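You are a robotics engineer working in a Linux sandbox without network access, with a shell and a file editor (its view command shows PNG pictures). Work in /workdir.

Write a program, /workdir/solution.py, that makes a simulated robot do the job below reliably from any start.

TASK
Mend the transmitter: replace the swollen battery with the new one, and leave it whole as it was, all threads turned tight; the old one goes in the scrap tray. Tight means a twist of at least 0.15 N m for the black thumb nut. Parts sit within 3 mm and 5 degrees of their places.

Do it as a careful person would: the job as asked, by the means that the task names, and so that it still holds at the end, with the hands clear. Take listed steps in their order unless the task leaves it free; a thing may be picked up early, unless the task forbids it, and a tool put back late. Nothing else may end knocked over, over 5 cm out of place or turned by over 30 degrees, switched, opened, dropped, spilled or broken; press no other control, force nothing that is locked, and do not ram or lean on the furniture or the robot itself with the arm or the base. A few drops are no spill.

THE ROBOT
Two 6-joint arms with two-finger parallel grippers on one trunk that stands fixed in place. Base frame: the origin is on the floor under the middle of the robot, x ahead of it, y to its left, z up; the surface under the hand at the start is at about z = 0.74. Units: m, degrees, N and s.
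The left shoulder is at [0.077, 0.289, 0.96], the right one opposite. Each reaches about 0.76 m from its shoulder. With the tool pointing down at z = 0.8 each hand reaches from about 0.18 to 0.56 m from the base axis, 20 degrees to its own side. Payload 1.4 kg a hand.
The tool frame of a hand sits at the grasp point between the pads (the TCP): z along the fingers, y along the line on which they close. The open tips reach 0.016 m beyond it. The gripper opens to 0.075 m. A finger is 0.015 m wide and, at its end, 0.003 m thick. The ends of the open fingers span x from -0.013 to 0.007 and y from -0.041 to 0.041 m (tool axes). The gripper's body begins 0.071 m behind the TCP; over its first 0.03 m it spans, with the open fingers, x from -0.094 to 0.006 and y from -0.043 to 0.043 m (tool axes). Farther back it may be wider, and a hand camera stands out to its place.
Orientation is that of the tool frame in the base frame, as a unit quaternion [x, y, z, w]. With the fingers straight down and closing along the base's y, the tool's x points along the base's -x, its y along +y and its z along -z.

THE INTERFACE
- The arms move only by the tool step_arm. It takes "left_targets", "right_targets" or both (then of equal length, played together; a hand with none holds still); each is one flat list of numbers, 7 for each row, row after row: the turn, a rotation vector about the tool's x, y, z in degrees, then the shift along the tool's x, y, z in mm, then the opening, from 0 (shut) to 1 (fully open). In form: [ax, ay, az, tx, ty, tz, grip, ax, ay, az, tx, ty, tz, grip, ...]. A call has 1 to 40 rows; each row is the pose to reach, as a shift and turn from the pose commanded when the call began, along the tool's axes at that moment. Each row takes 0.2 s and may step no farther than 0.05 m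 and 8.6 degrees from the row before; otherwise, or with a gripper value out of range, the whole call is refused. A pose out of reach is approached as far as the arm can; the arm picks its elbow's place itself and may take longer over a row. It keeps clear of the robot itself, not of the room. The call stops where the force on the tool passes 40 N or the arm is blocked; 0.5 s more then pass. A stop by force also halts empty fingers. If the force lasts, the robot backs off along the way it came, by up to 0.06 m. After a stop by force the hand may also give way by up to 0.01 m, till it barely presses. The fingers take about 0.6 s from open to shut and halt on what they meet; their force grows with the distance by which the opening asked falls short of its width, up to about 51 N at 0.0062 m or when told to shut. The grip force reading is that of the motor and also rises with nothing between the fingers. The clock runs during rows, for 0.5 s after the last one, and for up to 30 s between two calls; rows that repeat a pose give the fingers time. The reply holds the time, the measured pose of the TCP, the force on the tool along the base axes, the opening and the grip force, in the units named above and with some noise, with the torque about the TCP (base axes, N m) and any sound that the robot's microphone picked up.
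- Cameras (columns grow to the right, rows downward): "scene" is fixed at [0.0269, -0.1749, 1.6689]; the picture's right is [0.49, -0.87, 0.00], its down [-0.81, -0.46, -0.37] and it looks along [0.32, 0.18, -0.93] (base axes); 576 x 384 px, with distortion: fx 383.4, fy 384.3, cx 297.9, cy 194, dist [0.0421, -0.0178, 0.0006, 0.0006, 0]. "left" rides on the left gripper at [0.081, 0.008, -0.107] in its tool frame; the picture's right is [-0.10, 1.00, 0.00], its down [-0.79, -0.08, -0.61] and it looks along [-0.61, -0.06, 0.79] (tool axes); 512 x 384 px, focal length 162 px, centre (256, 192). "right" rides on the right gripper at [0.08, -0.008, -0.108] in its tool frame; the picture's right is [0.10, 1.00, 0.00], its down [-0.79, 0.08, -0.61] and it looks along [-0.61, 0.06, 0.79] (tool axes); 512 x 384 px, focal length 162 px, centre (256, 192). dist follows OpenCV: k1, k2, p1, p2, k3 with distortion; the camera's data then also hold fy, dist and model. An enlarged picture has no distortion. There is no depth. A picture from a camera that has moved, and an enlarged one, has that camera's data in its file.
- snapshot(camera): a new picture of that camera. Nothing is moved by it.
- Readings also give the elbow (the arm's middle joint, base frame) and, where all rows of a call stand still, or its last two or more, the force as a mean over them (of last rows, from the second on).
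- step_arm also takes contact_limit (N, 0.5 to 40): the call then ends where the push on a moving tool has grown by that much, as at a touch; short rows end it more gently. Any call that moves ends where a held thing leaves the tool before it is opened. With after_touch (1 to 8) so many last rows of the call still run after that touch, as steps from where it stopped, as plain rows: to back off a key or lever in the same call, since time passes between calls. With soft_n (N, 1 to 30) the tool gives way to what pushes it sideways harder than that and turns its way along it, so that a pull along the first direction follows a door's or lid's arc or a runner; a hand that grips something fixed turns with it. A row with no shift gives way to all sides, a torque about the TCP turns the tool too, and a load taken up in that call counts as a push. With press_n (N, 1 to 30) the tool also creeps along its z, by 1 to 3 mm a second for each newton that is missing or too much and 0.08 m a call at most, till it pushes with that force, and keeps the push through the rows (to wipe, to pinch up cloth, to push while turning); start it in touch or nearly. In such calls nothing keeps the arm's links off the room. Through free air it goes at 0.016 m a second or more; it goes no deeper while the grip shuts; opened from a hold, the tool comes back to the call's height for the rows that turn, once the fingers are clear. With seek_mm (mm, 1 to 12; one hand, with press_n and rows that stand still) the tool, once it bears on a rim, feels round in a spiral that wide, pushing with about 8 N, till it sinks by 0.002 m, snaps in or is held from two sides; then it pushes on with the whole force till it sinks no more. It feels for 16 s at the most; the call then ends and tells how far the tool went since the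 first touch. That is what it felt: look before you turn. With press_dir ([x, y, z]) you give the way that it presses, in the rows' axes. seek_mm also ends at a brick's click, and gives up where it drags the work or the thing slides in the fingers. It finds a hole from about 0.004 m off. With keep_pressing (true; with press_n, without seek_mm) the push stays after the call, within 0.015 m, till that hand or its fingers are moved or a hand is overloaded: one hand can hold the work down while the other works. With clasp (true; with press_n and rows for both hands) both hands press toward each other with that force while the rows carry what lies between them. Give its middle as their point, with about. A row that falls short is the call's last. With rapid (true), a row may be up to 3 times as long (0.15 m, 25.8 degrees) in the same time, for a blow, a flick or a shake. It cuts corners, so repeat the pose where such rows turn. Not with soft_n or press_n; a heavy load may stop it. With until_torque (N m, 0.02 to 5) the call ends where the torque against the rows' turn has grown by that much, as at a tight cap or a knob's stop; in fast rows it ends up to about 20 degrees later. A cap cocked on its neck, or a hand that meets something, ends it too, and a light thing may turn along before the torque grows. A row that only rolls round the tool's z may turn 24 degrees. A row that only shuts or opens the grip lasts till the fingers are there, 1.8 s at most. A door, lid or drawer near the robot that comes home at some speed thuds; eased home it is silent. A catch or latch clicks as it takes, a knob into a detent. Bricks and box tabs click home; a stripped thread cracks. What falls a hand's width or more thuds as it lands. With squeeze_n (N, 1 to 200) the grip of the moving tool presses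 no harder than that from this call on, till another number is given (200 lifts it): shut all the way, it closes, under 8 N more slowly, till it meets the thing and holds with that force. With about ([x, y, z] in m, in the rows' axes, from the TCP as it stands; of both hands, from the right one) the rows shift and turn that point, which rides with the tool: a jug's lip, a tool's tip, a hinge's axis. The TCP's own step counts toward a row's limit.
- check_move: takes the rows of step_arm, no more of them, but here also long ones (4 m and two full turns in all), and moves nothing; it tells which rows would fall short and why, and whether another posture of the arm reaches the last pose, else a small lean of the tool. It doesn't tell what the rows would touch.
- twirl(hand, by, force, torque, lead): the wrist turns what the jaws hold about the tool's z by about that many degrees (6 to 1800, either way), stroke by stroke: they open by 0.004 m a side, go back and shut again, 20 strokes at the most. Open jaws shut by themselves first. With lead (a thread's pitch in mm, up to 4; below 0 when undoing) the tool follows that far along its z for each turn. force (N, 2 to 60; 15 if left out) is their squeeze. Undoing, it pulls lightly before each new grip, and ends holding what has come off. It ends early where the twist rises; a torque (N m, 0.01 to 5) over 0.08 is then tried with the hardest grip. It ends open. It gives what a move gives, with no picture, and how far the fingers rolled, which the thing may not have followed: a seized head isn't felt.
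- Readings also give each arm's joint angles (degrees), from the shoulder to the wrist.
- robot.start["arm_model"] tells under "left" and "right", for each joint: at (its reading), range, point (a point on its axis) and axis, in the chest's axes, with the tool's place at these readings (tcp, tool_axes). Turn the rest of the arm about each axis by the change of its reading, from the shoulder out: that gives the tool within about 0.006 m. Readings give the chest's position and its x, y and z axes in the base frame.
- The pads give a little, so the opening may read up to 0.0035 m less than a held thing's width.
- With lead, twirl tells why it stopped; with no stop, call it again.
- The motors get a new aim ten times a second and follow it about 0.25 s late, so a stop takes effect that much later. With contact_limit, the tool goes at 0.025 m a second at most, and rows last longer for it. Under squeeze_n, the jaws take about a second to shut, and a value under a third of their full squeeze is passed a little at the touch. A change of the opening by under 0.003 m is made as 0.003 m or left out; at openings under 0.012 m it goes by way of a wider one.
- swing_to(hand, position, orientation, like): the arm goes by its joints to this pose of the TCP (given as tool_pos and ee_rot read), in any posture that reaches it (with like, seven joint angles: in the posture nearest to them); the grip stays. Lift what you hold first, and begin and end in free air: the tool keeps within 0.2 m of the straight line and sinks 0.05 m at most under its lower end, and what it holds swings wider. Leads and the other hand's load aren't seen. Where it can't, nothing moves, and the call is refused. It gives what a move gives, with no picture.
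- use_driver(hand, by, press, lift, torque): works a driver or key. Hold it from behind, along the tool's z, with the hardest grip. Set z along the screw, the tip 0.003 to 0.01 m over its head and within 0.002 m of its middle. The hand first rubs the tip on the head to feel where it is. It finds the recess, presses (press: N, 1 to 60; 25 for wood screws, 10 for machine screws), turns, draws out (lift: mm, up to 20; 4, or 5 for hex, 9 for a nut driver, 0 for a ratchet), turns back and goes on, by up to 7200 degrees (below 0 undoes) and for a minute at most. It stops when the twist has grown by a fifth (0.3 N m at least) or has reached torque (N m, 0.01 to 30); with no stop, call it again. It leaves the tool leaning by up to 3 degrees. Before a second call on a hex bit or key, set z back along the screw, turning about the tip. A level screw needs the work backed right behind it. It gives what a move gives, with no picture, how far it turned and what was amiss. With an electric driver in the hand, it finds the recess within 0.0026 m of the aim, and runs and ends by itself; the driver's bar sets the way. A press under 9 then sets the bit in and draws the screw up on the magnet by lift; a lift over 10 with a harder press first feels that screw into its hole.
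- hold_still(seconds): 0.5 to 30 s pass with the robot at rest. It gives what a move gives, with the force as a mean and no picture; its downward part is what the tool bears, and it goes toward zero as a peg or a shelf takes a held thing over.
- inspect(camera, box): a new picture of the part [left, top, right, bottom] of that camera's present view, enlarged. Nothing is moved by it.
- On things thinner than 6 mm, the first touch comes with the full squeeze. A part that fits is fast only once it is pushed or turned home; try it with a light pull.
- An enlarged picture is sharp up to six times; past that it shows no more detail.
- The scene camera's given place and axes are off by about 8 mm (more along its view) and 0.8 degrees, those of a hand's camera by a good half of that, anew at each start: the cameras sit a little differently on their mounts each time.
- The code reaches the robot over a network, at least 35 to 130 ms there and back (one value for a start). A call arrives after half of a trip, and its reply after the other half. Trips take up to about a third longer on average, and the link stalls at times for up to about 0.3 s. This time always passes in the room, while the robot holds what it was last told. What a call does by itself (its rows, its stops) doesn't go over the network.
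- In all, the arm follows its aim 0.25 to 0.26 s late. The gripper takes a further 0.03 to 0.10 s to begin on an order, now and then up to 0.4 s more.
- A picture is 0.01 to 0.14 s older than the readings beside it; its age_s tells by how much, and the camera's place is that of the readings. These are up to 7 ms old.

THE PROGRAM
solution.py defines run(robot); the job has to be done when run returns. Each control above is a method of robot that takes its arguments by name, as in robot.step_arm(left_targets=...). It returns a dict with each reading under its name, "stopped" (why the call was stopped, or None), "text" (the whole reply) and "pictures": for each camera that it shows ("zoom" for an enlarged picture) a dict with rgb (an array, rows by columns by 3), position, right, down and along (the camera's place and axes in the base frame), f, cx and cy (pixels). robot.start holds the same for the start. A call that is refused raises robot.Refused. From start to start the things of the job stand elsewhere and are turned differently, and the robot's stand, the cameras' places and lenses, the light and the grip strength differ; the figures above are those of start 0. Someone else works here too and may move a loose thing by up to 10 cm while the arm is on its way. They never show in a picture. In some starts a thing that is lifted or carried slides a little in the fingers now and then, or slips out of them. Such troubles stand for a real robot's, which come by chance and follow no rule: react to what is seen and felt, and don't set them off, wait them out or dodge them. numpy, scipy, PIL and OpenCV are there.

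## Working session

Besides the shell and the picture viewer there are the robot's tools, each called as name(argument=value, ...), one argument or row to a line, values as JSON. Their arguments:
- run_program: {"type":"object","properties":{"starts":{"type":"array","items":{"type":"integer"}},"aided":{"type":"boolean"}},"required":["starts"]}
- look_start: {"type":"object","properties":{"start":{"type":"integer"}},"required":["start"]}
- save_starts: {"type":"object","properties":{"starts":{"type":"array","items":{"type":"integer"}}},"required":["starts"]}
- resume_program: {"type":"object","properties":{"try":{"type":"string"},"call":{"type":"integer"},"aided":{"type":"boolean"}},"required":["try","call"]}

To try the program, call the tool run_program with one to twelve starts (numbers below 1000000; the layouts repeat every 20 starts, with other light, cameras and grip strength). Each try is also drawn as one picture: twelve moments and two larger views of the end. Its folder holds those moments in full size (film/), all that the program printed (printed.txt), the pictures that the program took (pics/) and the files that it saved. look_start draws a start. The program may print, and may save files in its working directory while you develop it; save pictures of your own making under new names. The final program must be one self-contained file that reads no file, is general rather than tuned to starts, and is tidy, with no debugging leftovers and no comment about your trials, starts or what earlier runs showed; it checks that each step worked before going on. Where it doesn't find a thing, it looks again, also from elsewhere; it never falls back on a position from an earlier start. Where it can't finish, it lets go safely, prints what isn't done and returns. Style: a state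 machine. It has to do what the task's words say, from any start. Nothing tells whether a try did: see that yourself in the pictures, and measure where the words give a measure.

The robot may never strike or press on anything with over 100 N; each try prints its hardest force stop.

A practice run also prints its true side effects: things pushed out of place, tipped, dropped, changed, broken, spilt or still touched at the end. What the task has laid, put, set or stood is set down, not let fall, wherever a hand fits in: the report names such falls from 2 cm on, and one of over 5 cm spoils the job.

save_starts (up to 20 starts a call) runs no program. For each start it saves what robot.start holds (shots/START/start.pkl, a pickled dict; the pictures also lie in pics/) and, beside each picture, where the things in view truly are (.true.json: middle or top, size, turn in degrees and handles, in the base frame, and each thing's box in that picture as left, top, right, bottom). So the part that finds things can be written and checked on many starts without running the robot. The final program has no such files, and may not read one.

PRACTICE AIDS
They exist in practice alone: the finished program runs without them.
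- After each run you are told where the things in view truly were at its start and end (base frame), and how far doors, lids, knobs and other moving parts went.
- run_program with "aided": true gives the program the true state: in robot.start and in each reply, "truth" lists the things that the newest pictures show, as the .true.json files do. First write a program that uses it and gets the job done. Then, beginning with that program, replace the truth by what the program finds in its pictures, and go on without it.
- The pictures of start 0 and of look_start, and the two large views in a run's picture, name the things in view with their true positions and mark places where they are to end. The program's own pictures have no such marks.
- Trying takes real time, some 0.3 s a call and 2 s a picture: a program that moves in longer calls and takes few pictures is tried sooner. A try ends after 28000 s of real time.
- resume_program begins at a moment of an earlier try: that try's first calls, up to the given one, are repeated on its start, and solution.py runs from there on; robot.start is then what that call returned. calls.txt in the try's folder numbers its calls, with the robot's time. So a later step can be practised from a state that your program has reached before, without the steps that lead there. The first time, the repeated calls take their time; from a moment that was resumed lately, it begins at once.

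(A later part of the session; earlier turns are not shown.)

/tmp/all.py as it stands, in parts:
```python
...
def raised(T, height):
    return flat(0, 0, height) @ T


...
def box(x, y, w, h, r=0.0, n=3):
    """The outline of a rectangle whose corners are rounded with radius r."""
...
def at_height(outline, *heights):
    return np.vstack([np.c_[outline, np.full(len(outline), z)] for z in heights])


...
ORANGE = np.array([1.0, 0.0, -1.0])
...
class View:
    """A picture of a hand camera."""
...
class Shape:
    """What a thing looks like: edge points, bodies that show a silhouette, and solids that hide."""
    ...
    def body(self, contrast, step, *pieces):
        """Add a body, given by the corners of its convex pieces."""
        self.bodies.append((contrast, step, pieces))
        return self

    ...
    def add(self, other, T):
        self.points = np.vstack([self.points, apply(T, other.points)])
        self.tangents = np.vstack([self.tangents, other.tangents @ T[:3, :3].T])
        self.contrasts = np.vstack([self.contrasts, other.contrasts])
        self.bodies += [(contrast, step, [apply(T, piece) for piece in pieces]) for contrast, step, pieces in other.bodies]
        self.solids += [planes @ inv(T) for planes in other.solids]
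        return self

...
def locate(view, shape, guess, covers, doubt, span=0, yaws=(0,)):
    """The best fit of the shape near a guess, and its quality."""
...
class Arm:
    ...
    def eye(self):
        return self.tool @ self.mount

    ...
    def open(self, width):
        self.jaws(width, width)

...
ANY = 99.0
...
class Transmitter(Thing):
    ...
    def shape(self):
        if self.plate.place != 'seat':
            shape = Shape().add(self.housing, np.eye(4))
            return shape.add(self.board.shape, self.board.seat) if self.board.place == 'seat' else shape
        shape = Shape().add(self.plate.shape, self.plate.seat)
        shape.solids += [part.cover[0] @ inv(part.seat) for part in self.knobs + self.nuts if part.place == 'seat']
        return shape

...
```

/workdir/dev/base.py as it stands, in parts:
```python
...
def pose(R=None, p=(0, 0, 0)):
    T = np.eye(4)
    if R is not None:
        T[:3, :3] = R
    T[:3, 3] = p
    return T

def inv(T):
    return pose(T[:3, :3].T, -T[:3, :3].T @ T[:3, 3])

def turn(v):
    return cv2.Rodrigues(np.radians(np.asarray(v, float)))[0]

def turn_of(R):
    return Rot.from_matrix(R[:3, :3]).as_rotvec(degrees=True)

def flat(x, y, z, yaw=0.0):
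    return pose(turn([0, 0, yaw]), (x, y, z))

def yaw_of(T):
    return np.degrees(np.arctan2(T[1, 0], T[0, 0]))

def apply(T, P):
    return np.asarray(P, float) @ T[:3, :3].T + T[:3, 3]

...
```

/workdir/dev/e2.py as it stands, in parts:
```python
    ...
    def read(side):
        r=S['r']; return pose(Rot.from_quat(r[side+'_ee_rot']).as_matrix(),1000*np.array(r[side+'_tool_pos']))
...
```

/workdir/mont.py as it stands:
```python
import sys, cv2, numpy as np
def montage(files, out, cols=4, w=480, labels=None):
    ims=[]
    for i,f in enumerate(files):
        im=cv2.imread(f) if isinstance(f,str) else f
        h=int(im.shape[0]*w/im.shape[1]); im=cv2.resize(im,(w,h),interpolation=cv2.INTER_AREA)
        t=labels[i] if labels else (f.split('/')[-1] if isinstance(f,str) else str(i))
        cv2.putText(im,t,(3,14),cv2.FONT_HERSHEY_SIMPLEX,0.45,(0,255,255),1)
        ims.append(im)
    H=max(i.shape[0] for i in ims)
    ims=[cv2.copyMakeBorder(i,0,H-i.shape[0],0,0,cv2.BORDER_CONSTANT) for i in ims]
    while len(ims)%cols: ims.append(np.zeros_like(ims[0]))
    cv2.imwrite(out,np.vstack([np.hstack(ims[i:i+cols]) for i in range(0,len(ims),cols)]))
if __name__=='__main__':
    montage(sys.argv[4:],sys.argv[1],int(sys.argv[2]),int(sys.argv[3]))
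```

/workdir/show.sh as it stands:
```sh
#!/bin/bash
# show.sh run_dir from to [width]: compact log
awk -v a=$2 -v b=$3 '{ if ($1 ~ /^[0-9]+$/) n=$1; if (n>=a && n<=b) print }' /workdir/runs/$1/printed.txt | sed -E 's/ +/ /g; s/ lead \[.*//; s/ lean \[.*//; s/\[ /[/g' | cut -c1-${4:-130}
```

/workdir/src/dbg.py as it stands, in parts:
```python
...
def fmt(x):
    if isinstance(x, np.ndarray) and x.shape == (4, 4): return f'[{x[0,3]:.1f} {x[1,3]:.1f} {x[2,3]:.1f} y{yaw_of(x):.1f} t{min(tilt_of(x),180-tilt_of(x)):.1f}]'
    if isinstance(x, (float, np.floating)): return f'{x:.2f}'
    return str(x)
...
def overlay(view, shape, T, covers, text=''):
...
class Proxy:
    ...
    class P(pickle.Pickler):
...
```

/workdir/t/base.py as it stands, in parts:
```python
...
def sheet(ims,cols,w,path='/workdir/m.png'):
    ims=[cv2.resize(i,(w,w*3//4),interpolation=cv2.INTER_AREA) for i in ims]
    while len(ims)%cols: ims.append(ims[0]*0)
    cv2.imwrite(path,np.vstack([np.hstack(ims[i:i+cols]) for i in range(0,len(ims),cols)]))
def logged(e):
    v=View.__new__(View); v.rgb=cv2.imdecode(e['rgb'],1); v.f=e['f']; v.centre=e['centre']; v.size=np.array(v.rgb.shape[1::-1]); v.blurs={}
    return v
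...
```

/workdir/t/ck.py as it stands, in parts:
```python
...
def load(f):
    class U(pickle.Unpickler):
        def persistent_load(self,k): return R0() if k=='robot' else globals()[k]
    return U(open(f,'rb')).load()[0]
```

View /workdir/m.png

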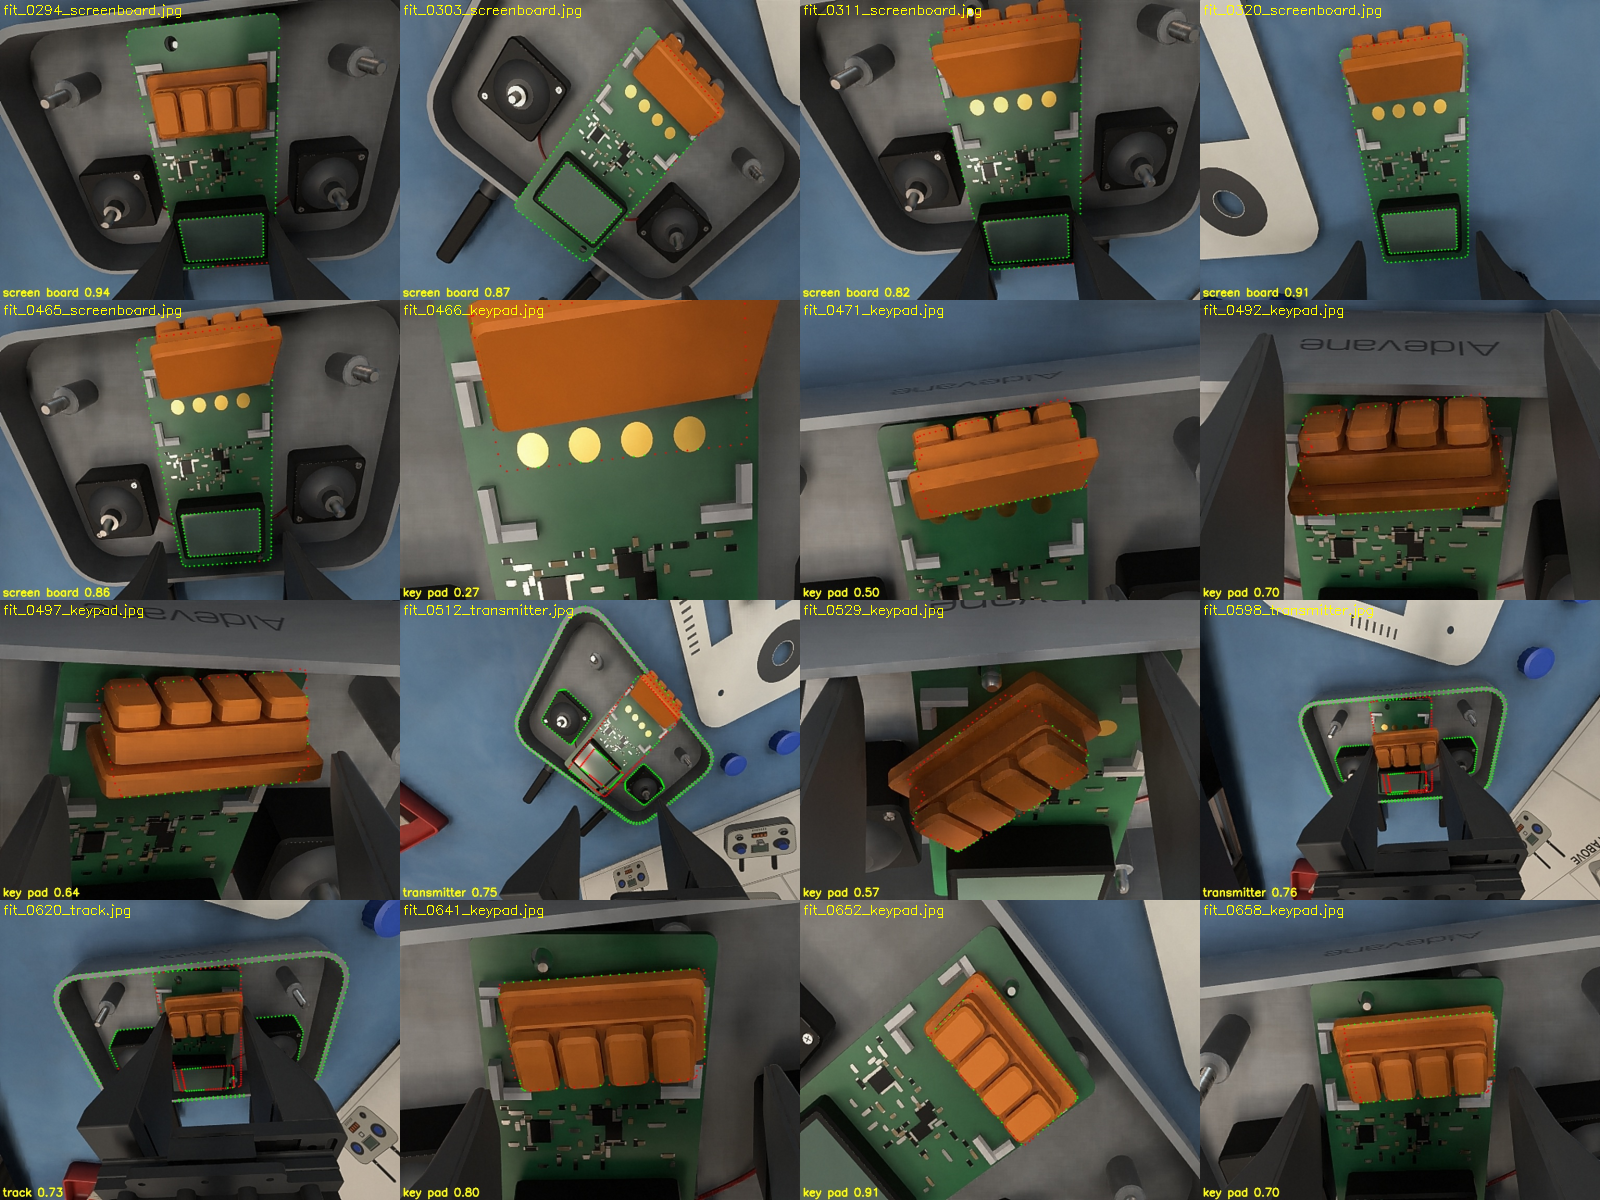

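```bash
cd /workdir && cat x/inject.py x/flip.py t/sub.py resume.sh; cat src/see.py | sed -n 1,225p; ./show.sh 047_start143 500 508 150 | tail -8;  ./show.sh 047_start143 536 546 150; ./show.sh 047_start143 564 572 150
```

```text
import random
class Inj:
    p_drop = 0.3; p_move = 0.3; rng = None; drops = 0; most = 99
def _rng(arm):
    if Inj.rng is None: Inj.rng = random.Random(str(arm.robot.start['text']) + str(arm.robot.calls))
    return Inj.rng
_travel, _play, _approach = Arm.travel, Arm.play, Job.approach
def travel(self, goal, height):
    self.drop = self.load is not None and Inj.drops < Inj.most and not self.load.lie and _rng(self).random() < (Inj.p_drop.get(self.load.name, 0) if isinstance(Inj.p_drop, dict) else Inj.p_drop)
    _travel(self, goal, height)
def play(self, aims, **options):
    if getattr(self, 'drop', False):
        self.drop = False; Inj.drops += 1
        k = _rng(self).randrange(0, max(1, len(aims) - 2)); aims = aims[:k + 3]
        trace('INJECT drop', self.load.name, k)
        self.send(aims, [0] * k + [self.width + 6] * (len(aims) - k))
        self.send([self.aim] * 4, [0] * 4)
        self.picture(); trace_truth(self.load.name.split()[-1], '-')
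        raise Trouble(f'the {self.load.name} has left the fingers')
    _play(self, aims, **options)
def approach(self):
    part, r = self.part, _rng(self.arm)
    if part.place == 'loose' and not part.lie and not self.inside(part.pose) and not getattr(part, 'shifted', 0) and r.random() < Inj.p_move:
        for _ in range(30):
            T = pose(None, turn([0, 0, r.uniform(0, 360)])[:, 0] * r.uniform(60, 100)) @ part.pose @ flat(0, 0, 0, r.uniform(-30, 30) * (len(part.yaws) > 1))
            if self.strain(self.arm, T @ self.grip, part) < np.inf and self.crowding(part, T) < np.inf:
                trace('INJECT move', part.name, part.pose, T); part.pose = T; part.shifted = 1
                break
    return _approach(self)
Arm.travel, Arm.play, Job.approach = travel, play, approach
STOP = lambda job, name: job.troubles >= 4 + Inj.drops or job.errands > 50
PAD = 300
_plan, _itself, _behold, _to_do = Job.plan, Battery.is_itself, Job.behold, Job.to_do
class Fl: script = ['up', 'over', 'free', 'up', 'side', 'free']; blind = False; last = None
Battery.is_itself = lambda self, view, seen: Fl.blind or _itself(self, view, seen)
def behold(self):
    Fl.blind = False; prior = self.goal @ inv(self.part.righting) if tilt_of(self.goal) > 45 else self.goal; nxt = _behold(self); n = self.part
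    Fl.prior = prior
    trace('LIE', n.lie, n.pose, 'prior', prior); trace_truth('new', '-'); return nxt
def plan(self):
    n = self.body.new
    if Fl.last in ('side', 'over') and n.lie == 90 and not Fl.blind: Fl.script.insert(0, Fl.last); Fl.last = None
    if n.lie != 90 and not Fl.blind: Fl.last = None
    if Fl.blind and not n.lie: Fl.script.insert(0, Fl.last); Fl.blind = False
    if Fl.script and Fl.script[0] == 'free' and not n.lie: Fl.script.pop(0)
    if not Fl.script: raise SystemExit
    s = Fl.script[0]
    if s != 'free' and not Fl.blind:
        if s != 'up' and n.lie != 90:
            if n.lie: return _plan(self)
            Fl.script.insert(0, 'up'); s = 'up'
        Fl.last = Fl.script.pop(0); Fl.blind = True; trace('INJECT', s)
        if s == 'up': n.lay(180)
        if s == 'over' and (inv(Fl.prior) @ n.pose)[0, 0] < 0: n.pose = n.pose @ flat(0, 0, 0, 180)
        if s == 'side':
            n.size = np.array([36, 18, 70.]); 
            n.width_in_hand, n.opening = 18, 34
            F = flat(0, 0, 0, 90)
            n.grasps = [(F @ g, c) for g, c in n.grasps]; n.far_grasps = [(F @ g, c) for g, c in n.far_grasps]
            n.righting = pose(turn([-90, 0, 0]), (0, 0, 18)) @ flat(0, 0, -35) @ inv(F)
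    return _plan(self)
Job.plan, Job.behold = plan, behold
Job.to_do = lambda self: [(self.body.new, 'table')]
STOP = lambda job, name: job.troubles >= 4 or job.errands > 16
def sub(f, a, b, n=1):
    s = open(f).read()
    assert s.count(a) >= 1, (f, a)
    assert n == 0 or s.count(a) == n, (f, a, s.count(a))
    open(f, 'w').write(s.replace(a, b))
G, S, A, J, T, D = ('/workdir/src/%s.py' % n for n in ('geo', 'see', 'arm', 'job', 'things', 'dbg'))
#!/bin/bash
# usage: resume.sh runs/NNN_startK/ck_0123_name.pkl   (append after build.sh)
python3 - "$1" >> /workdir/solution.py <<'P'
import sys,base64,os
f=sys.argv[1]; n=int(os.path.basename(f).split('_')[1])
print('RESUME=(%d,%r)'%(n,base64.b64encode(open(f,'rb').read()).decode()))
print('try',os.path.basename(os.path.dirname(f)),'call',n,file=sys.stderr)
P
from geo import *


# ---------------------------------------------------------------- seeing

# Weights of red, green and blue under which the inside of an edge is brighter than its outside.
LIGHT = np.array([1, 1, 1]) / 3
WHITE = np.array([0.7, 0.3, 0.0])
BLUE = np.array([0.0, -1.0, 0.72])
ORANGE = np.array([1.0, 0.0, -1.0])
GREEN = np.array([-0.5, 1.0, -0.5])
LEAF = np.array([-0.6, 0.9, -0.6])
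LIME = np.array([0.1, 0.7, -0.8])
RED = np.array([1.0, -1.0, 0.0])
BEIGE = np.array([0.0, 1.0, -0.75])


class View:
    """A picture of a hand camera."""

    def __init__(self, picture):
        self.rgb, self.f = picture['rgb'], picture['f']
        self.centre = np.array([picture['cx'], picture['cy']]) - 0.5
        axes = np.array([picture['right'], picture['down'], picture['along']]).T
        self.told = pose(Rotation.from_matrix(axes).as_matrix(), 1000 * np.array(picture['position']))
        self.size = np.array(self.rgb.shape[1::-1])
        self.blurs = {}

    def smooth(self, sigma):
        if sigma not in self.blurs:
            self.blurs[sigma] = cv2.GaussianBlur(self.rgb.astype(np.float32), (0, 0), sigma)
        return self.blurs[sigma]

    def project(self, points):
        return points[..., :2] / np.maximum(points[..., 2:], 1.0) * self.f + self.centre

    def shows(self, points, covers=()):
        """Which points lie in the picture and behind none of the covers: pairs of solids and their pose."""
        uv = self.project(points)
        ok = (points[:, 2] > 20) & (uv > 3).all(1) & (uv < self.size - 4).all(1)
        for solids, T in covers:
            back = inv(T)
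            for planes in solids:
                ok[ok] = ~hidden(planes, back[:3, 3], apply(back, points[ok]))
        return ok

    def mask(self, colour):
        """The pixels of a named colour, told by the logarithms of their ratios."""
        r, g, b = np.log(self.smooth(0.6) + 4).transpose(2, 0, 1)
        warm, cold, bright = r - g, b - g, np.maximum(r, np.maximum(g, b))
        top = (warm < -0.13) & (cold > 0.08) & (cold < 0.42)
        bright -= np.median(bright[top]) if top.mean() > 0.05 else 5.1
        return {'table': top & (bright > -1.1),
                'white': (np.abs(warm) < 0.12) & (np.abs(cold) < 0.12) & (bright > -0.35),
                'orange': (warm > 0.3) & (warm < 0.95) & (cold < -0.45),
                'green': (warm < -0.15) & (cold < -0.1),
                'red': (warm > 0.6) & (cold > -0.35),
                'blue': (cold > 0.52) & (cold + warm > 0.1),
                'black': (bright < -1.15) | ((np.abs(warm) < 0.13) & (np.abs(cold) < 0.25) & (bright < -0.4))}[colour]

    def share(self, colour, points):
        """The share of the points that show a colour."""
        return sample(self.mask(colour).astype(np.float32), self.project(points)[None]).mean()

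    def blobs(self, colour):
        """The ray to each patch of a colour, and its area at unit distance."""
        _, _, stats, middles = cv2.connectedComponentsWithStats(self.mask(colour).astype(np.uint8))
        return [(np.append((uv - self.centre) / self.f, 1), area / self.f ** 2)
                for uv, area in zip(middles[1:], stats[1:, 4]) if area >= 6]


def sample(image, uv):
    uv = uv.astype(np.float32)
    return cv2.remap(image, uv[..., 0], uv[..., 1], cv2.INTER_LINEAR, borderMode=cv2.BORDER_REPLICATE)


class Shape:
    """What a thing looks like: edge points, bodies that show a silhouette, and solids that hide."""

    def __init__(self):
        self.points, self.tangents, self.contrasts = np.zeros((3, 0, 3))
        self.bodies, self.solids = [], []

    def edge(self, corners, contrast, step=3.0, closed=True):
        for a, b in zip(corners, np.roll(corners, -1, 0) if closed else corners[1:]):
            length = np.linalg.norm(b - a)
            n = max(1, round(length / step))
            self.points = np.vstack([self.points, a + (b - a) * (np.arange(n)[:, None] + 0.5) / n])
            self.tangents = np.vstack([self.tangents, np.tile((b - a) / length, (n, 1))])
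            self.contrasts = np.vstack([self.contrasts, np.tile(contrast, (n, 1))])
        return self

    def loop(self, outline, z, contrast, step=3.0):
        return self.edge(at_height(outline, z), contrast, step)

    def body(self, contrast, step, *pieces):
        """Add a body, given by the corners of its convex pieces."""
        self.bodies.append((contrast, step, pieces))
        return self

    def block(self, outline, bottom, top):
        self.solids.append(solid(at_height(outline, bottom, top)))
        return self

    def add(self, other, T):
        self.points = np.vstack([self.points, apply(T, other.points)])
        self.tangents = np.vstack([self.tangents, other.tangents @ T[:3, :3].T])
        self.contrasts = np.vstack([self.contrasts, other.contrasts])
        self.bodies += [(contrast, step, [apply(T, piece) for piece in pieces]) for contrast, step, pieces in other.bodies]
        self.solids += [planes @ inv(T) for planes in other.solids]
        return self

    def seen_from(self, eye):
        """The shape with the silhouettes of its bodies turned into edges."""
        seen = Shape().add(self, np.eye(4))
        for contrast, step, pieces in self.bodies:
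            ahead = pieces[0].mean(0) - eye
            right = np.cross(ahead, [0.01, 0.02, 1.0])

            def image(points):
                rays = (points - eye) @ np.array([right, np.cross(right, ahead), ahead]).T
                return rays / rays[:, 2:]

            hulls = [ConvexHull(image(piece)[:, :2]) for piece in pieces]
            for piece, hull in zip(pieces, hulls):
                rim = Shape().edge(piece[hull.vertices], contrast, step)
                outer = np.all([(image(rim.points) @ other.equations.T).max(1) > -1e-6 for other in hulls], 0)
                rim.points, rim.tangents, rim.contrasts = rim.points[outer], rim.tangents[outer], rim.contrasts[outer]
                seen.add(rim, np.eye(4))
        return seen


def edges_in(view, shape, T, covers=()):
    """The visible edge points of a shape at T: their indices, pixels and inward normals."""
    points = apply(T, shape.points)
    i = np.flatnonzero(view.shows(points, [(shape.solids, T), *covers]))
    uv = view.project(points[i])
    along = view.project(points[i] + 0.1 * shape.tangents[i] @ T[:3, :3].T) - uv
    return i, uv, np.c_[along[:, 1], -along[:, 0]] / (np.linalg.norm(along, axis=1)[:, None] + 1e-9)


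def match(view, uv, normals, contrasts, reach):
    """The offset along each normal to the nearest good edge, and its strength."""
    step = 0.5 if reach <= 8 else 1.0
    s = np.arange(-reach - 2 * step, reach + 2.01 * step, step)
    colours = sample(view.smooth(0.7 if reach <= 8 else 1.2), uv[:, None] + s[None, :, None] * normals[:, None])
    level = np.einsum('nsc,nc->ns', colours, contrasts)
    rise = (level[:, 2:] - level[:, :-2]) / (2 * step)
    a, b, c, s = rise[:, :-2], rise[:, 1:-1], rise[:, 2:], s[2:-2]
    merit = np.where((b >= a) & (b > c), np.sqrt(b.clip(0)) * np.exp(-0.5 * (s / (0.7 * reach)) ** 2), 0)
    n, k = np.arange(len(uv)), merit.argmax(1)
    a, b, c = a[n, k], b[n, k], c[n, k]
    offset = s[k] + step * 0.5 * (a - c) / np.minimum(a - 2 * b + c, -1e-6)
    return offset.clip(-reach, reach), np.where(merit[n, k] > 0, b, 0)


def fit(view, shape, start, covers, doubt, reaches):
    """The pose, in the camera's frame, that lays the shape on the picture's edges, and the share that fits.

    doubt tells how far the start may be off in each shift and turn, along the shape's axes."""
    T, firm = start, 1 / np.square(doubt)
    for reach in reaches:
        i, uv, normals = edges_in(view, shape, T, covers)
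        if len(i) < 8:
            return T, 0.0
        offset, strength = match(view, uv, normals, shape.contrasts[i], reach)
        found, trust = uv + offset[:, None] * normals, (strength / 4).clip(0, 1) ** 2
        for _ in range(5):
            P = apply(T, shape.points[i])
            error = ((found - view.project(P)) * normals).sum(1)
            slope = np.c_[normals, -(normals * P[:, :2]).sum(1) / P[:, 2]] * view.f / P[:, 2:] @ T[:3, :3]
            J = np.c_[slope, np.radians(np.cross(shape.points[i], slope))]
            weight = trust * (P[:, 2] / view.f / (1 + (error / (0.25 * reach)) ** 2) / 0.6) ** 2
            back = inv(T) @ start
            d = np.linalg.solve(J.T @ (J * weight[:, None]) + np.diag(firm),
                                J.T @ (weight * error) + firm * np.r_[back[:3, 3], turn_of(back)])
            T = T @ pose(turn(d[3:]), d[:3])
    return T, float(np.mean(trust * (np.abs(error) < np.maximum(1.3, 0.5 * view.f / P[:, 2]))))


def scan(view, shape, T, covers, span, yaws):
    """The likeliest poses of the shape within span of T in its own plane, turned by any of the yaws."""
    middle = shape.seen_from(inv(T)[:3, 3]).points
    scale = view.f / max(apply(T, middle.mean(0))[2], 20)
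    step = max(1.0, min(3.0, np.linalg.norm(middle.std(0)) / 8), 1.5 / scale, span / 40)
    sigma = round(max(1.0, 0.6 * step * scale), 1)
    gx, gy = (cv2.Sobel(view.smooth(sigma), -1, *d) * sigma / 8 for d in ((1, 0), (0, 1)))
    s = np.arange(-np.ceil(span / step), np.ceil(span / step) + 1) * step
    shifts = np.array([(x, y, 0) for x in s for y in s if np.hypot(x, y) <= span + step])
    found = []
    for yaw in yaws:
        S = T @ flat(0, 0, 0, yaw)
        seen = shape.seen_from(inv(S)[:3, 3])
        i, _, normals = edges_in(view, seen, S, covers)
        if len(i) < 8:
            continue
        some = np.linspace(0, len(i) - 1, min(len(i), 160)).astype(int)
        i, normals = i[some], normals[some]
        uv = view.project(apply(S, seen.points[i]) + (shifts @ S[:3, :3].T)[:, None])
        rise = np.einsum('snc,nc->sn', sample(gx, uv) * normals[:, :1] + sample(gy, uv) * normals[:, 1:], seen.contrasts[i])
        rise[((uv < 0) | (uv > view.size)).any(2)] = 0
        score = np.tanh(rise / 12).mean(1)
        found.append((score.max(), S @ pose(None, shifts[score.argmax()])))
    return [S for _, S in sorted(found, key=lambda f: -f[0])[:3]]


def locate(view, shape, guess, covers, doubt, span=0, yaws=(0,)):
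    """The best fit of the shape near a guess, and its quality."""
    best = guess, 0.0

    def starts():
        yield from scan(view, shape, guess, covers, span, yaws) if span else [guess]
        yield from scan(view, shape, best[0], covers, 8, (-3, 0, 3))
        for rise in (1.2, -1.2) if span else ():
            farther = 1 + rise * doubt[2] / min(guess[:3, 2] @ guess[:3, 3], -50)
            yield from scan(view, shape, pose(guess[:3, :3], farther * guess[:3, 3]), covers, span, yaws)[:2]

    for start in starts():
        for reaches in ((14, 10, 7, 5, 3, 3), (7, 5, 3, 3)):
            found = fit(view, shape.seen_from(inv(start)[:3, 3]), start, covers, doubt, reaches)
            if found[1] > 1.05 * best[1]:
                best = found
            if best[1] > 0.8:
                return best
    return best
 503 . l t758 [332.5 220.4 791.1 y126.8 t18.5] F [-4.6 0.4 11.9] Mz -0.05 w55.1
 504 . l t760 [332.6 220.6 791.0 y126.8 t18.5] F [-4.8 -1. 12.2] Mz -0.04 w55.4
 505 . l t766 [332.4 220.4 791.2 y126.9 t18.4] F [-3.7 -0.9 11.4] Mz -0.03 w52.4
 506 . l t767 [332.4 220.4 791.2 y126.9 t18.4] F [-2.8 -1.5 10.6] Mz -0.06 w52.4
 507 . l t768 [332.4 220.4 791.2 y126.9 t18.4] F [-3.6 -1.2 11.6] Mz -0.05 w52.4
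 508 . l t769 [332.4 220.4 791.2 y126.9 t18.4] F [-2.8 -0.8 11.2] Mz -0.07 w52.4
pick: the fingers have missed the key pad
 508 == recover t=769 cpu=82 key pad table
 536 . l t818 [325.8 202.2 812.4 y149.5 t0.7] F [0.8 -1.3 0.2] Mz -0.05 w57.5
 537 . l t819 [328.1 201.2 812.1 y149.2 t1.3] F [0.5 -0.6 0.6] Mz 0.04 w57.5
 538 . l t821 [325.6 203.5 789.5 y149.6 t0.3] F [0.7 0. 1.3] Mz -0.03 w57.5
 539 . l t822 [327.2 201.3 790.2 y149.4 t0.6] F [0.1 0. -0.2] Mz -0.01 w57.5
 540 . l t824 [327.3 200.8 790.8 y149.0 t0.6] F [0.3 -0.7 0.5] Mz -0.02 w43.9
 540 == lift t=824 cpu=104 key pad table
 541 ## step_arm ['stopped in row 3 (left hand): the held thing left the tool; the commanded pose is now the measured one']
 541 . l t825 [330.4 200.8 799.4 y149.2 t1.1] F [0.7 -0.4 0.1] Mz 0.02 w40.5
lift: the left arm was stopped: stopped in row 3 (left hand): the held thing left the tool; the commanded pose is now the measured one
 542 == recover t=826 cpu=104 key pad table
 543 . l t828 [331.7 200.2 845.5 y149.1 t1.4] F [-1. -0.5 -0.3] Mz 0.04 w40.5
 543 == carry t=828 cpu=104 key pad table
 544 . l t832 [259.0 -18.8 794.7 y89.7 t0.3] F [0.3 0. 1. ] Mz 0.02 w40.5
 545 fit key pad q=0.44 d [-1.8 5.5 -0.3] [-0.1 -1.1 1. ] at [258.0 -12.7 773.0 y1.1 t1.5]
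 546 fit key pad q=0.84 d [-1.7 2. -7. ] [-1.8 2.7 -0.9] at [258.1 -16.1 766.3 y-0.8 t2.8]
 546 == set_down t=832 cpu=104 key pad table
 564 . r t863 [260.7 9.9 758.2 y-92.7 t1.8] F [-0.2 -0.3 0.7] Mz -0.05 w55.8
 565 . r t866 [259.8 10.1 757.8 y-92.6 t1.7] F [0.1 -0.5 1. ] Mz -0.02 w40.5
 566 . r t867 [259.8 10.1 757.8 y-92.6 t1.7] F [-0.6 -1.3 2. ] Mz -0.01 w40.5
 567 . r t868 [259.8 10.2 757.8 y-92.6 t1.7] F [0. -1. 1.1] Mz 0.0 w40.5
 568 . r t869 [259.8 10.2 757.8 y-92.6 t1.7] F [-0.6 -2.2 1.8] Mz -0.05 w40.5
 568 == lift t=869 cpu=107 key pad table
 569 . r t871 [262.8 14.5 771.6 y-92.4 t2.2] F [-0.1 0.4 -0.9] Mz -0.04 w40.5
 570 fit key pad q=0.86 d [-1.1 -0. -0.1] [0. 0. 0.2] at [263.3 14.8 750.3 y-2.3 t2.5]
 570 == carry t=871 cpu=107 key pad table
 571 . r t876 [322.9 -39.6 797.1 y-150.5 t0.1] F [0.4 0.1 1.3] Mz 0.0 w40.5
 572 fit key pad q=0.86 d [-0.1 0.1 -0.1] [0.1 0.2 0.2] at [322.6 -39.6 775.8 y-60.2 t0.4]
 572 == set_down t=876 cpu=107 key pad table
```

```bash
cd /workdir && cat src/geo.py; ls runs/047_start143/ck_*; ls runs/047_start113/ck_* | grep -E "_0(2[5-9]|3[0-9]|4[0-4])" | xargs -n1 basename | tr '\n' ' '
```

```text
"""Swap the battery of the transmitter.

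Lengths are in mm, angles in degrees, poses are 4x4 matrices in the base frame. The frame of a
thing has its origin in the middle of its underside; on the transmitter, y points to the antennas.
The hand cameras measure every thing by fitting its edges. The job is the state machine in Job.
"""
import contextlib
import itertools

import cv2
import numpy as np
from scipy.spatial import ConvexHull
from scipy.spatial.transform import Rotation

TABLE = 740.0


class Trouble(Exception):
    """A step did not work."""


class Missing(Trouble):
    """A thing was looked for everywhere in vain."""


# ---------------------------------------------------------------- geometry

def pose(R=None, p=(0, 0, 0)):
    T = np.eye(4)
    if R is not None:
        T[:3, :3] = R
    T[:3, 3] = p
    return T


def inv(T):
    return pose(T[:3, :3].T, -T[:3, :3].T @ T[:3, 3])


def turn(vector):
    return cv2.Rodrigues(np.radians(np.asarray(vector, float)))[0]


def turn_of(T):
    return Rotation.from_matrix(T[:3, :3]).as_rotvec(degrees=True)


def flat(x, y, z, yaw=0.0):
    """A level pose, or a stack of them where the arguments are arrays."""
    x, y, z, yaw = np.broadcast_arrays(x, y, z, np.radians(yaw))
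    T = np.zeros(x.shape + (4, 4)) + np.eye(4)
    T[..., 0, 0] = T[..., 1, 1] = np.cos(yaw)
    T[..., 1, 0], T[..., 0, 1] = np.sin(yaw), -np.sin(yaw)
    T[..., :3, 3] = np.stack([x, y, z], -1)
    return T


def raised(T, height):
    return flat(0, 0, height) @ T


def yaw_of(T):
    return np.degrees(np.arctan2(T[1, 0], T[0, 0]))


def tilt_of(T):
    return np.degrees(np.arccos(np.clip(T[2, 2], -1, 1)))


def gap(A, B):
    """The distance of two poses along the table."""
    return np.linalg.norm(A[..., :2, 3] - B[..., :2, 3], axis=-1)


def apply(T, points):
    return np.asarray(points, float) @ np.swapaxes(T[..., :3, :3], -1, -2) + (T[:3, 3] if T.ndim == 2 else T[..., None, :3, 3])


def line(start, goal, step):
    """Poses from start to goal, at most step apart."""
    v, d = turn_of(goal @ inv(start)), goal[:3, 3] - start[:3, 3]
    n = int(np.ceil(max(1, np.linalg.norm(v) / 6.5, np.linalg.norm(d) / step)))
    return np.array([pose(turn(v * k) @ start[:3, :3], start[:3, 3] + d * k) for k in np.arange(1, n + 1) / n])


def box(x, y, w, h, r=0.0, n=3):
    """The outline of a rectangle whose corners are rounded with radius r."""
    corners = []
    for k, (sx, sy) in enumerate([(1, 1), (-1, 1), (-1, -1), (1, -1)]):
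        a = np.radians(90 * k + np.linspace(0, 90, n + 1 if r else 1))
        corners += list(np.c_[x + sx * (w / 2 - r) + r * np.cos(a), y + sy * (h / 2 - r) + r * np.sin(a)])
    return np.array(corners)


def disc(x, y, r, n=24):
    a = np.arange(n) * 2 * np.pi / n
    return np.c_[x + r * np.cos(a), y + r * np.sin(a)]


def at_height(outline, *heights):
    return np.vstack([np.c_[outline, np.full(len(outline), z)] for z in heights])


def solid(points):
    """The bounding planes of a convex body."""
    return np.unique(ConvexHull(points).equations.round(4), axis=0)


def hidden(planes, eye, points):
    """Whether the solid lies between the eye and each point."""
    start, slope = points @ planes[:, :3].T + planes[:, 3] + 0.15, (eye - points) @ planes[:, :3].T
    t = -start / np.where(slope == 0, 1e-9, slope)
    return np.where(slope < 0, t, 0.0).max(1).clip(0) < np.where(slope >= 0, t, 1.0).min(1).clip(None, 1)


DOWN = pose(turn([0, 180, 0]))
runs/047_start143/ck_0000_prepare.pkl
runs/047_start143/ck_0027_arrange.pkl
runs/047_start143/ck_0027_slide.pkl
runs/047_start143/ck_0040_approach.pkl
runs/047_start143/ck_0040_lay_out.pkl
runs/047_start143/ck_0040_plan.pkl
runs/047_start143/ck_0042_pry.pkl
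runs/047_start143/ck_0055_lift.pkl
runs/047_start143/ck_0058_carry.pkl
runs/047_start143/ck_0060_set_down.pkl
runs/047_start143/ck_0065_release.pkl
runs/047_start143/ck_0068_approach.pkl
runs/047_start143/ck_0068_plan.pkl
runs/047_start143/ck_0070_pry.pkl
runs/047_start143/ck_0080_lift.pkl
runs/047_start143/ck_0083_carry.pkl
runs/047_start143/ck_0085_set_down.pkl
runs/047_start143/ck_0089_release.pkl
runs/047_start143/ck_0092_approach.pkl
runs/047_start143/ck_0092_plan.pkl
runs/047_start143/ck_0095_unscrew.pkl
runs/047_start143/ck_0105_unscrew.pkl
runs/047_start143/ck_0117_unscrew.pkl
runs/047_start143/ck_0122_unscrew.pkl
runs/047_start143/ck_0127_unscrew.pkl
runs/047_start143/ck_0139_unscrew.pkl
runs/047_start143/ck_0144_unscrew.pkl
runs/047_start143/ck_0156_unscrew.pkl
runs/047_start143/ck_0161_unscrew.pkl
runs/047_start143/ck_0173_unscrew.pkl
runs/047_start143/ck_0180_lift.pkl
runs/047_start143/ck_0182_carry.pkl
runs/047_start143/ck_0184_set_down.pkl
runs/047_start143/ck_0190_release.pkl
runs/047_start143/ck_0193_approach.pkl
runs/047_start143/ck_0193_plan.pkl
runs/047_start143/ck_0197_unscrew.pkl
runs/047_start143/ck_0207_unscrew.pkl
runs/047_start143/ck_0212_unscrew.pkl
runs/047_start143/ck_0217_unscrew.pkl
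runs/047_start143/ck_0222_unscrew.pkl
runs/047_start143/ck_0227_unscrew.pkl
runs/047_start143/ck_0232_unscrew.pkl
runs/047_start143/ck_0237_unscrew.pkl
runs/047_start143/ck_0242_unscrew.pkl
runs/047_start143/ck_0247_unscrew.pkl
runs/047_start143/ck_0254_lift.pkl
runs/047_start143/ck_0256_carry.pkl
runs/047_start143/ck_0258_set_down.pkl
runs/047_start143/ck_0264_release.pkl
runs/047_start143/ck_0267_approach.pkl
runs/047_start143/ck_0267_plan.pkl
runs/047_start143/ck_0270_pick.pkl
runs/047_start143/ck_0274_lift.pkl
runs/047_start143/ck_0276_carry.pkl
runs/047_start143/ck_0278_set_down.pkl
runs/047_start143/ck_0283_release.pkl
runs/047_start143/ck_0286_approach.pkl
runs/047_start143/ck_0286_plan.pkl
runs/047_start143/ck_0288_pick.pkl
runs/047_start143/ck_0292_lift.pkl
runs/047_start143/ck_0294_carry.pkl
runs/047_start143/ck_0296_recover.pkl
runs/047_start143/ck_0298_find.pkl
runs/047_start143/ck_0300_behold.pkl
runs/047_start143/ck_0303_approach.pkl
runs/047_start143/ck_0303_plan.pkl
runs/047_start143/ck_0305_pick.pkl
runs/047_start143/ck_0309_lift.pkl
runs/047_start143/ck_0311_carry.pkl
runs/047_start143/ck_0313_set_down.pkl
runs/047_start143/ck_0317_release.pkl
runs/047_start143/ck_0320_approach.pkl
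runs/047_start143/ck_0320_plan.pkl
runs/047_start143/ck_0322_pry.pkl
runs/047_start143/ck_0333_lift.pkl
runs/047_start143/ck_0336_carry.pkl
runs/047_start143/ck_0339_carry.pkl
runs/047_start143/ck_0342_set_down.pkl
runs/047_start143/ck_0345_release.pkl
runs/047_start143/ck_0348_approach.pkl
runs/047_start143/ck_0348_plan.pkl
runs/047_start143/ck_0352_pick.pkl
runs/047_start143/ck_0360_lift.pkl
runs/047_start143/ck_0362_carry.pkl
runs/047_start143/ck_0364_set_down.pkl
runs/047_start143/ck_0368_release.pkl
runs/047_start143/ck_0371_approach.pkl
runs/047_start143/ck_0371_plan.pkl
runs/047_start143/ck_0374_pick.pkl
runs/047_start143/ck_0379_lift.pkl
runs/047_start143/ck_0381_carry.pkl
runs/047_start143/ck_0384_insert.pkl
runs/047_start143/ck_0414_press.pkl
runs/047_start143/ck_0420_release.pkl
runs/047_start143/ck_0422_approach.pkl
runs/047_start143/ck_0422_plan.pkl
runs/047_start143/ck_0424_pick.pkl
runs/047_start143/ck_0430_lift.pkl
runs/047_start143/ck_0432_carry.pkl
runs/047_start143/ck_0435_insert.pkl
runs/047_start143/ck_0461_release.pkl
runs/047_start143/ck_0466_approach.pkl
runs/047_start143/ck_0466_plan.pkl
runs/047_start143/ck_0471_approach.pkl
runs/047_start143/ck_0471_plan.pkl
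runs/047_start143/ck_0476_approach.pkl
runs/047_start143/ck_0476_plan.pkl
runs/047_start143/ck_0481_approach.pkl
runs/047_start143/ck_0481_plan.pkl
runs/047_start143/ck_0486_approach.pkl
runs/047_start143/ck_0486_plan.pkl
runs/047_start143/ck_0492_approach.pkl
runs/047_start143/ck_0492_plan.pkl
runs/047_start143/ck_0495_pick.pkl
runs/047_start143/ck_0508_recover.pkl
runs/047_start143/ck_0513_find.pkl
runs/047_start143/ck_0515_behold.pkl
runs/047_start143/ck_0518_approach.pkl
runs/047_start143/ck_0518_plan.pkl
runs/047_start143/ck_0521_approach.pkl
runs/047_start143/ck_0521_plan.pkl
runs/047_start143/ck_0524_approach.pkl
runs/047_start143/ck_0524_plan.pkl
runs/047_start143/ck_0529_approach.pkl
runs/047_start143/ck_0529_plan.pkl
runs/047_start143/ck_0531_pick.pkl
runs/047_start143/ck_0540_lift.pkl
runs/047_start143/ck_0542_recover.pkl
runs/047_start143/ck_0543_carry.pkl
runs/047_start143/ck_0546_set_down.pkl
runs/047_start143/ck_0550_release.pkl
runs/047_start143/ck_0553_approach.pkl
runs/047_start143/ck_0553_plan.pkl
runs/047_start143/ck_0556_approach.pkl
runs/047_start143/ck_0556_plan.pkl
runs/047_start143/ck_0558_pick.pkl
runs/047_start143/ck_0568_lift.pkl
runs/047_start143/ck_0570_carry.pkl
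runs/047_start143/ck_0572_set_down.pkl
runs/047_start143/ck_0578_release.pkl
runs/047_start143/ck_0581_approach.pkl
runs/047_start143/ck_0581_plan.pkl
runs/047_start143/ck_0585_pick.pkl
runs/047_start143/ck_0593_lift.pkl
runs/047_start143/ck_0595_carry.pkl
runs/047_start143/ck_0598_insert.pkl
runs/047_start143/ck_0636_release.pkl
runs/047_start143/ck_0643_recover.pkl
runs/047_start143/ck_0647_find.pkl
runs/047_start143/ck_0649_behold.pkl
runs/047_start143/ck_0652_approach.pkl
runs/047_start143/ck_0652_plan.pkl
runs/047_start143/ck_0655_pick.pkl
runs/047_start143/ck_0669_recover.pkl
ck_0250_behold.pkl ck_0253_approach.pkl ck_0253_examine.pkl ck_0253_plan.pkl ck_0255_pick.pkl ck_0262_lift.pkl ck_0264_carry.pkl ck_0266_set_down.pkl ck_0270_release.pkl ck_0273_approach.pkl ck_0273_plan.pkl ck_0275_pick.pkl ck_0279_lift.pkl ck_0281_carry.pkl ck_0283_set_down.pkl ck_0291_release.pkl ck_0294_approach.pkl ck_0294_plan.pkl ck_0296_pry.pkl ck_0306_lift.pkl ck_0309_carry.pkl ck_0312_set_down.pkl ck_0316_release.pkl ck_0319_approach.pkl ck_0319_plan.pkl ck_0322_pick.pkl ck_0334_lift.pkl ck_0336_carry.pkl ck_0338_set_down.pkl ck_0342_release.pkl ck_0345_approach.pkl ck_0345_plan.pkl ck_0348_pick.pkl ck_0352_lift.pkl ck_0354_carry.pkl ck_0357_insert.pkl ck_0382_press.pkl ck_0385_release.pkl ck_0387_approach.pkl ck_0387_plan.pkl ck_0389_pick.pkl ck_0395_lift.pkl ck_0397_carry.pkl ck_0400_insert.pkl ck_0435_release.pkl ck_0440_approach.pkl ck_0440_plan.pkl ck_0442_pick.pkl ck_0446_lift.pkl ck_0448_carry.pkl 
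```

```bash
cd /workdir && cat t/base.py && cat > t/pad1.py <<'E'
exec(open('/workdir/t/base.py').read())
import pickle
from mont import montage
L = pickle.load(open('/workdir/runs/047_start143/log.pkl','rb'))
def V(l):
    v = View.__new__(View); v.rgb = cv2.imdecode(l['rgb'], 1); v.f = l['f']; v.centre = l['centre']; v.size = np.array(v.rgb.shape[1::-1]); v.blurs = {}
    return v
seen=set(); P=[]
for l in L:
    if l['name']=='key pad' and l['call'] not in seen: seen.add(l['call']); P.append(l)
up = Shape().body(ORANGE, 2, at_height(box(0, 0, 24.25, 46.3), 0, 3.5), at_height(box(0, 0, 15, 40, 1), 3.5, 15.3))
def laid(lie):
    T = pose(turn([0, lie, 0])) @ flat(0, 0, -8.5)
    m = -apply(T, np.vstack(up.bodies[0][2]))[:, 2].min()
    return Shape().add(up, raised(T, m)), m
ims=[]
for l in P:
    if l['call'] not in (466,468,471,476,481,486,492,497,515,518,529,533): continue
    v = V(l); eye = l['tool'] @ l['mount']
    res=[]
    for lie in (0,70,90,110,180):
        sh, m = laid(lie)
        g = inv(eye) @ flat(335, 222, 768, 0)
        T,q = locate(v, sh, g, l['covers'], (ANY,ANY,3,3,12,ANY), 30, range(0,360,12))
        W = eye@T; res.append((q,lie,W,sh,T))
    print(l['call'], ' '.join(f'{lie}:{q:.2f}' for q,lie,*_ in res))
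    q,lie,W,sh,T = max(res,key=lambda r:r[0]); print('    ', lie, fmt(W), turn_of(inv(flat(0,0,0,yaw_of(W)))@W).round(1))
    ims.append(overlay(v, sh, T, l['covers'], f"{l['call']} {lie} {q:.2f}"))
montage(ims,'/workdir/m.png',4,400)
E
time python3 t/pad1.py
```

```text
import sys; sys.path.insert(0,'/workdir/src')
import builtins
src=''.join(l for f in ('geo','see','arm','things','job','dbg') if __import__('os').path.exists(f'/workdir/src/{f}.py') for l in open(f'/workdir/src/{f}.py') if not l.startswith(('from geo ','from see ','from arm ','from things ')))
exec(compile(src,'all','exec'))
def sheet(ims,cols,w,path='/workdir/m.png'):
    ims=[cv2.resize(i,(w,w*3//4),interpolation=cv2.INTER_AREA) for i in ims]
    while len(ims)%cols: ims.append(ims[0]*0)
    cv2.imwrite(path,np.vstack([np.hstack(ims[i:i+cols]) for i in range(0,len(ims),cols)]))
def logged(e):
    v=View.__new__(View); v.rgb=cv2.imdecode(e['rgb'],1); v.f=e['f']; v.centre=e['centre']; v.size=np.array(v.rgb.shape[1::-1]); v.blurs={}
    return v
import json,glob
def things(k):
    out={}
    for f in sorted(glob.glob(f'/workdir/shots/{k%20}/pics/*.true.json')):
        d=json.load(open(f)); d=d if isinstance(d,list) else d.get('things',d)
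        for t in d: out.setdefault(t['name'],t)
    return out
def true_pose(k,name):
    d=things(k).get(name)
    return d and flat(d['centre'][0]*1000,d['centre'][1]*1000,740,d['yaw'])
466 0:0.85 70:0.59 90:0.57 110:0.71 180:0.84
     0 [335.4 223.9 771.7 y112.8 t0.5] [-0.  -0.5 -0. ]
468 0:0.59 70:0.65 90:0.63 110:0.56 180:0.60
     70 [337.6 225.9 764.0 y115.4 t16.7] [ 1.7 16.6 -0.3]
471 0:0.57 70:0.60 90:0.58 110:0.61 180:0.52
     110 [335.3 234.3 767.8 y115.1 t4.3] [ 0.5 -4.2  0. ]
476 0:0.53 70:0.73 90:0.79 110:0.82 180:0.52
     110 [335.1 229.4 772.3 y122.2 t9.5] [-0.1 -9.5 -0. ]
481 0:0.62 70:0.66 90:0.77 110:0.73 180:0.66
     90 [332.6 226.2 771.7 y115.4 t7.9] [-0.7  7.9  0. ]
486 0:0.68 70:0.72 90:0.81 110:0.75 180:0.65
     90 [331.2 237.5 767.5 y115.3 t16.0] [-2.5 15.8  0.3]
492 0:0.64 70:0.73 90:0.82 110:0.85 180:0.73
     110 [330.8 231.2 768.3 y115.7 t12.2] [ -0.6 -12.2  -0.1]
497 0:0.67 70:0.81 90:0.82 110:0.87 180:0.63
     110 [332.5 228.8 773.4 y117.0 t6.6] [-1.3 -6.5 -0.1]
515 0:0.56 70:0.64 90:0.72 110:0.85 180:0.67
     110 [329.0 231.3 770.1 y111.8 t16.9] [-2.6 16.7  0.4]
518 0:0.69 70:0.66 90:0.66 110:0.57 180:0.63
     0 [330.8 233.5 767.5 y-68.4 t5.7] [ 0.2  5.7 -0. ]
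529 0:0.75 70:0.63 90:0.60 110:0.62 180:0.64
     0 [328.7 199.0 771.6 y-29.8 t5.5] [-1.6 -5.2 -0.1]
533 0:0.85 70:0.62 90:0.63 110:0.65 180:0.67
     0 [327.6 201.3 768.8 y149.4 t1.7] [ 0.6  1.6 -0. ]
real	1m6.295s
user	1m0.626s
sys	0m0.738s
```

View /workdir/m.png

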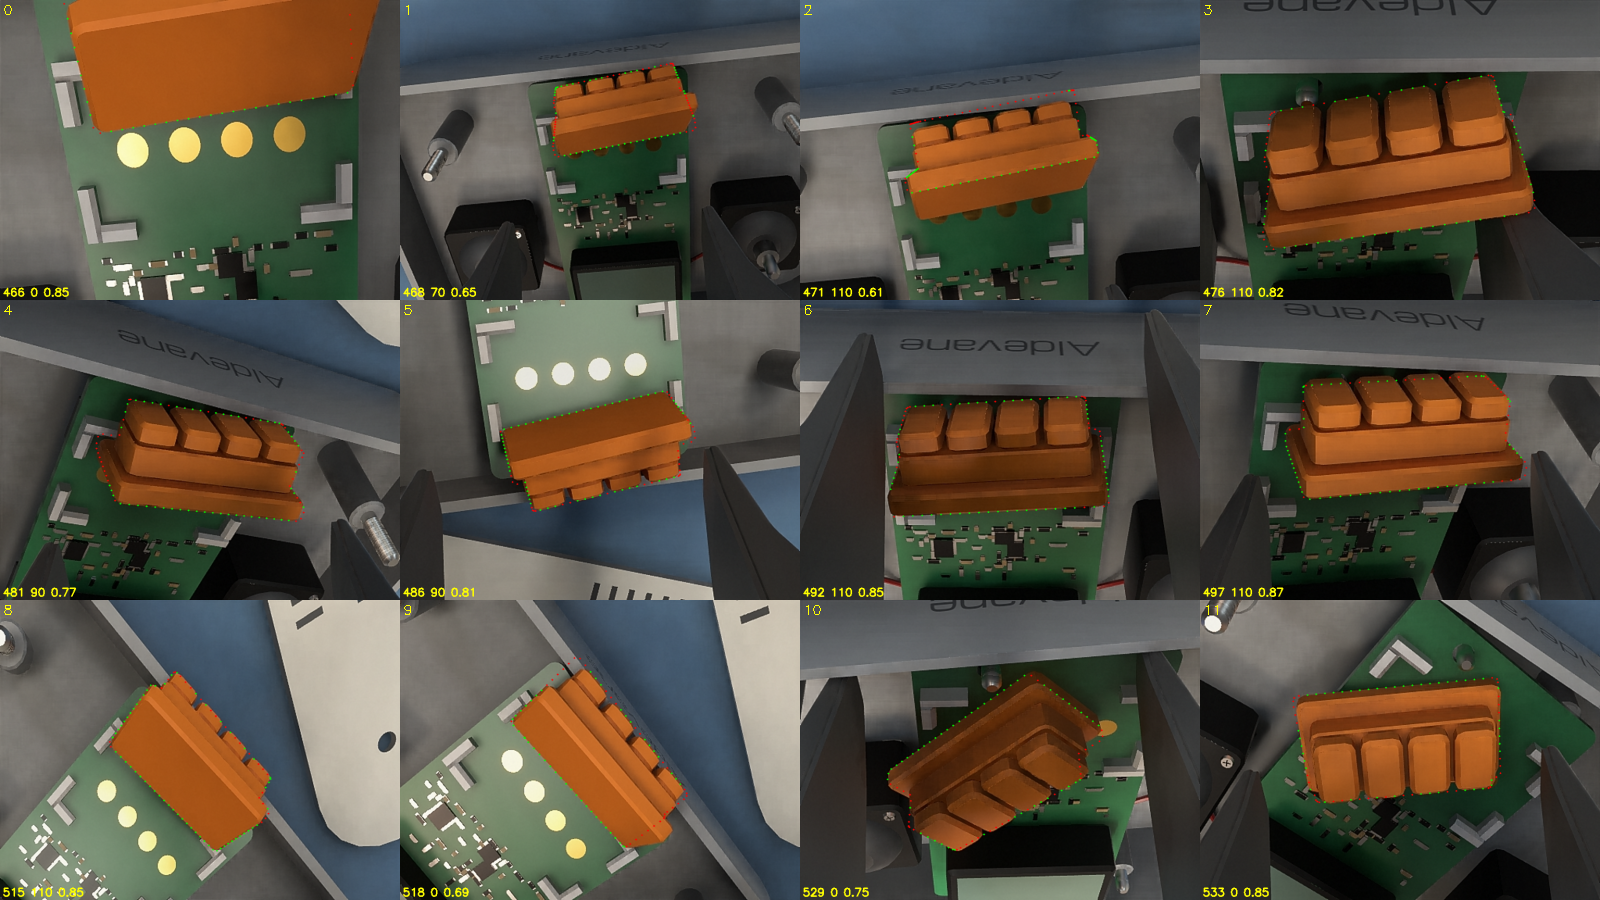

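```bash
cd /workdir && grep -h -A12 '"orange key pad"' shots/0/pics/*scene.true.json | head -30 | tr -d '\n ' | cut -c1-400; cat > t/pad2.py <<'E'
exec(open('/workdir/t/base.py').read())
import pickle
L = pickle.load(open('/workdir/runs/047_start143/log.pkl','rb'))
ims=[]
for c in (560,587,641,652,492,497):
    l=[l for l in L if l['name']=='key pad' and l['call']==c][-1]
    ims.append(logged(l).rgb[...,::-1])
sheet(ims,3,600)
E
python3 t/pad2.py
```

```text
{"time_s":0.0,"things":[{"name":"transmitterhousing","centre":[0.392,0.073,0.766],"size":[0.194,0.205,0.052],"yaw":-52.0,"tilt":0,"foot_top_z":[0.74,0.792],"box":[237,127,315,205]},{"name":"screenboard","centre":[0.362,0.05,0.774],"size":[0.056,0.117,0.016],"yaw":-52.0,"tilt":0,"foot_top_z":[0.765,0.782],"box":[264,155,285,169]},{"name":"orangekeypad","centre":[0.337,0.03,0.776],"size":[0.046,0.02
```

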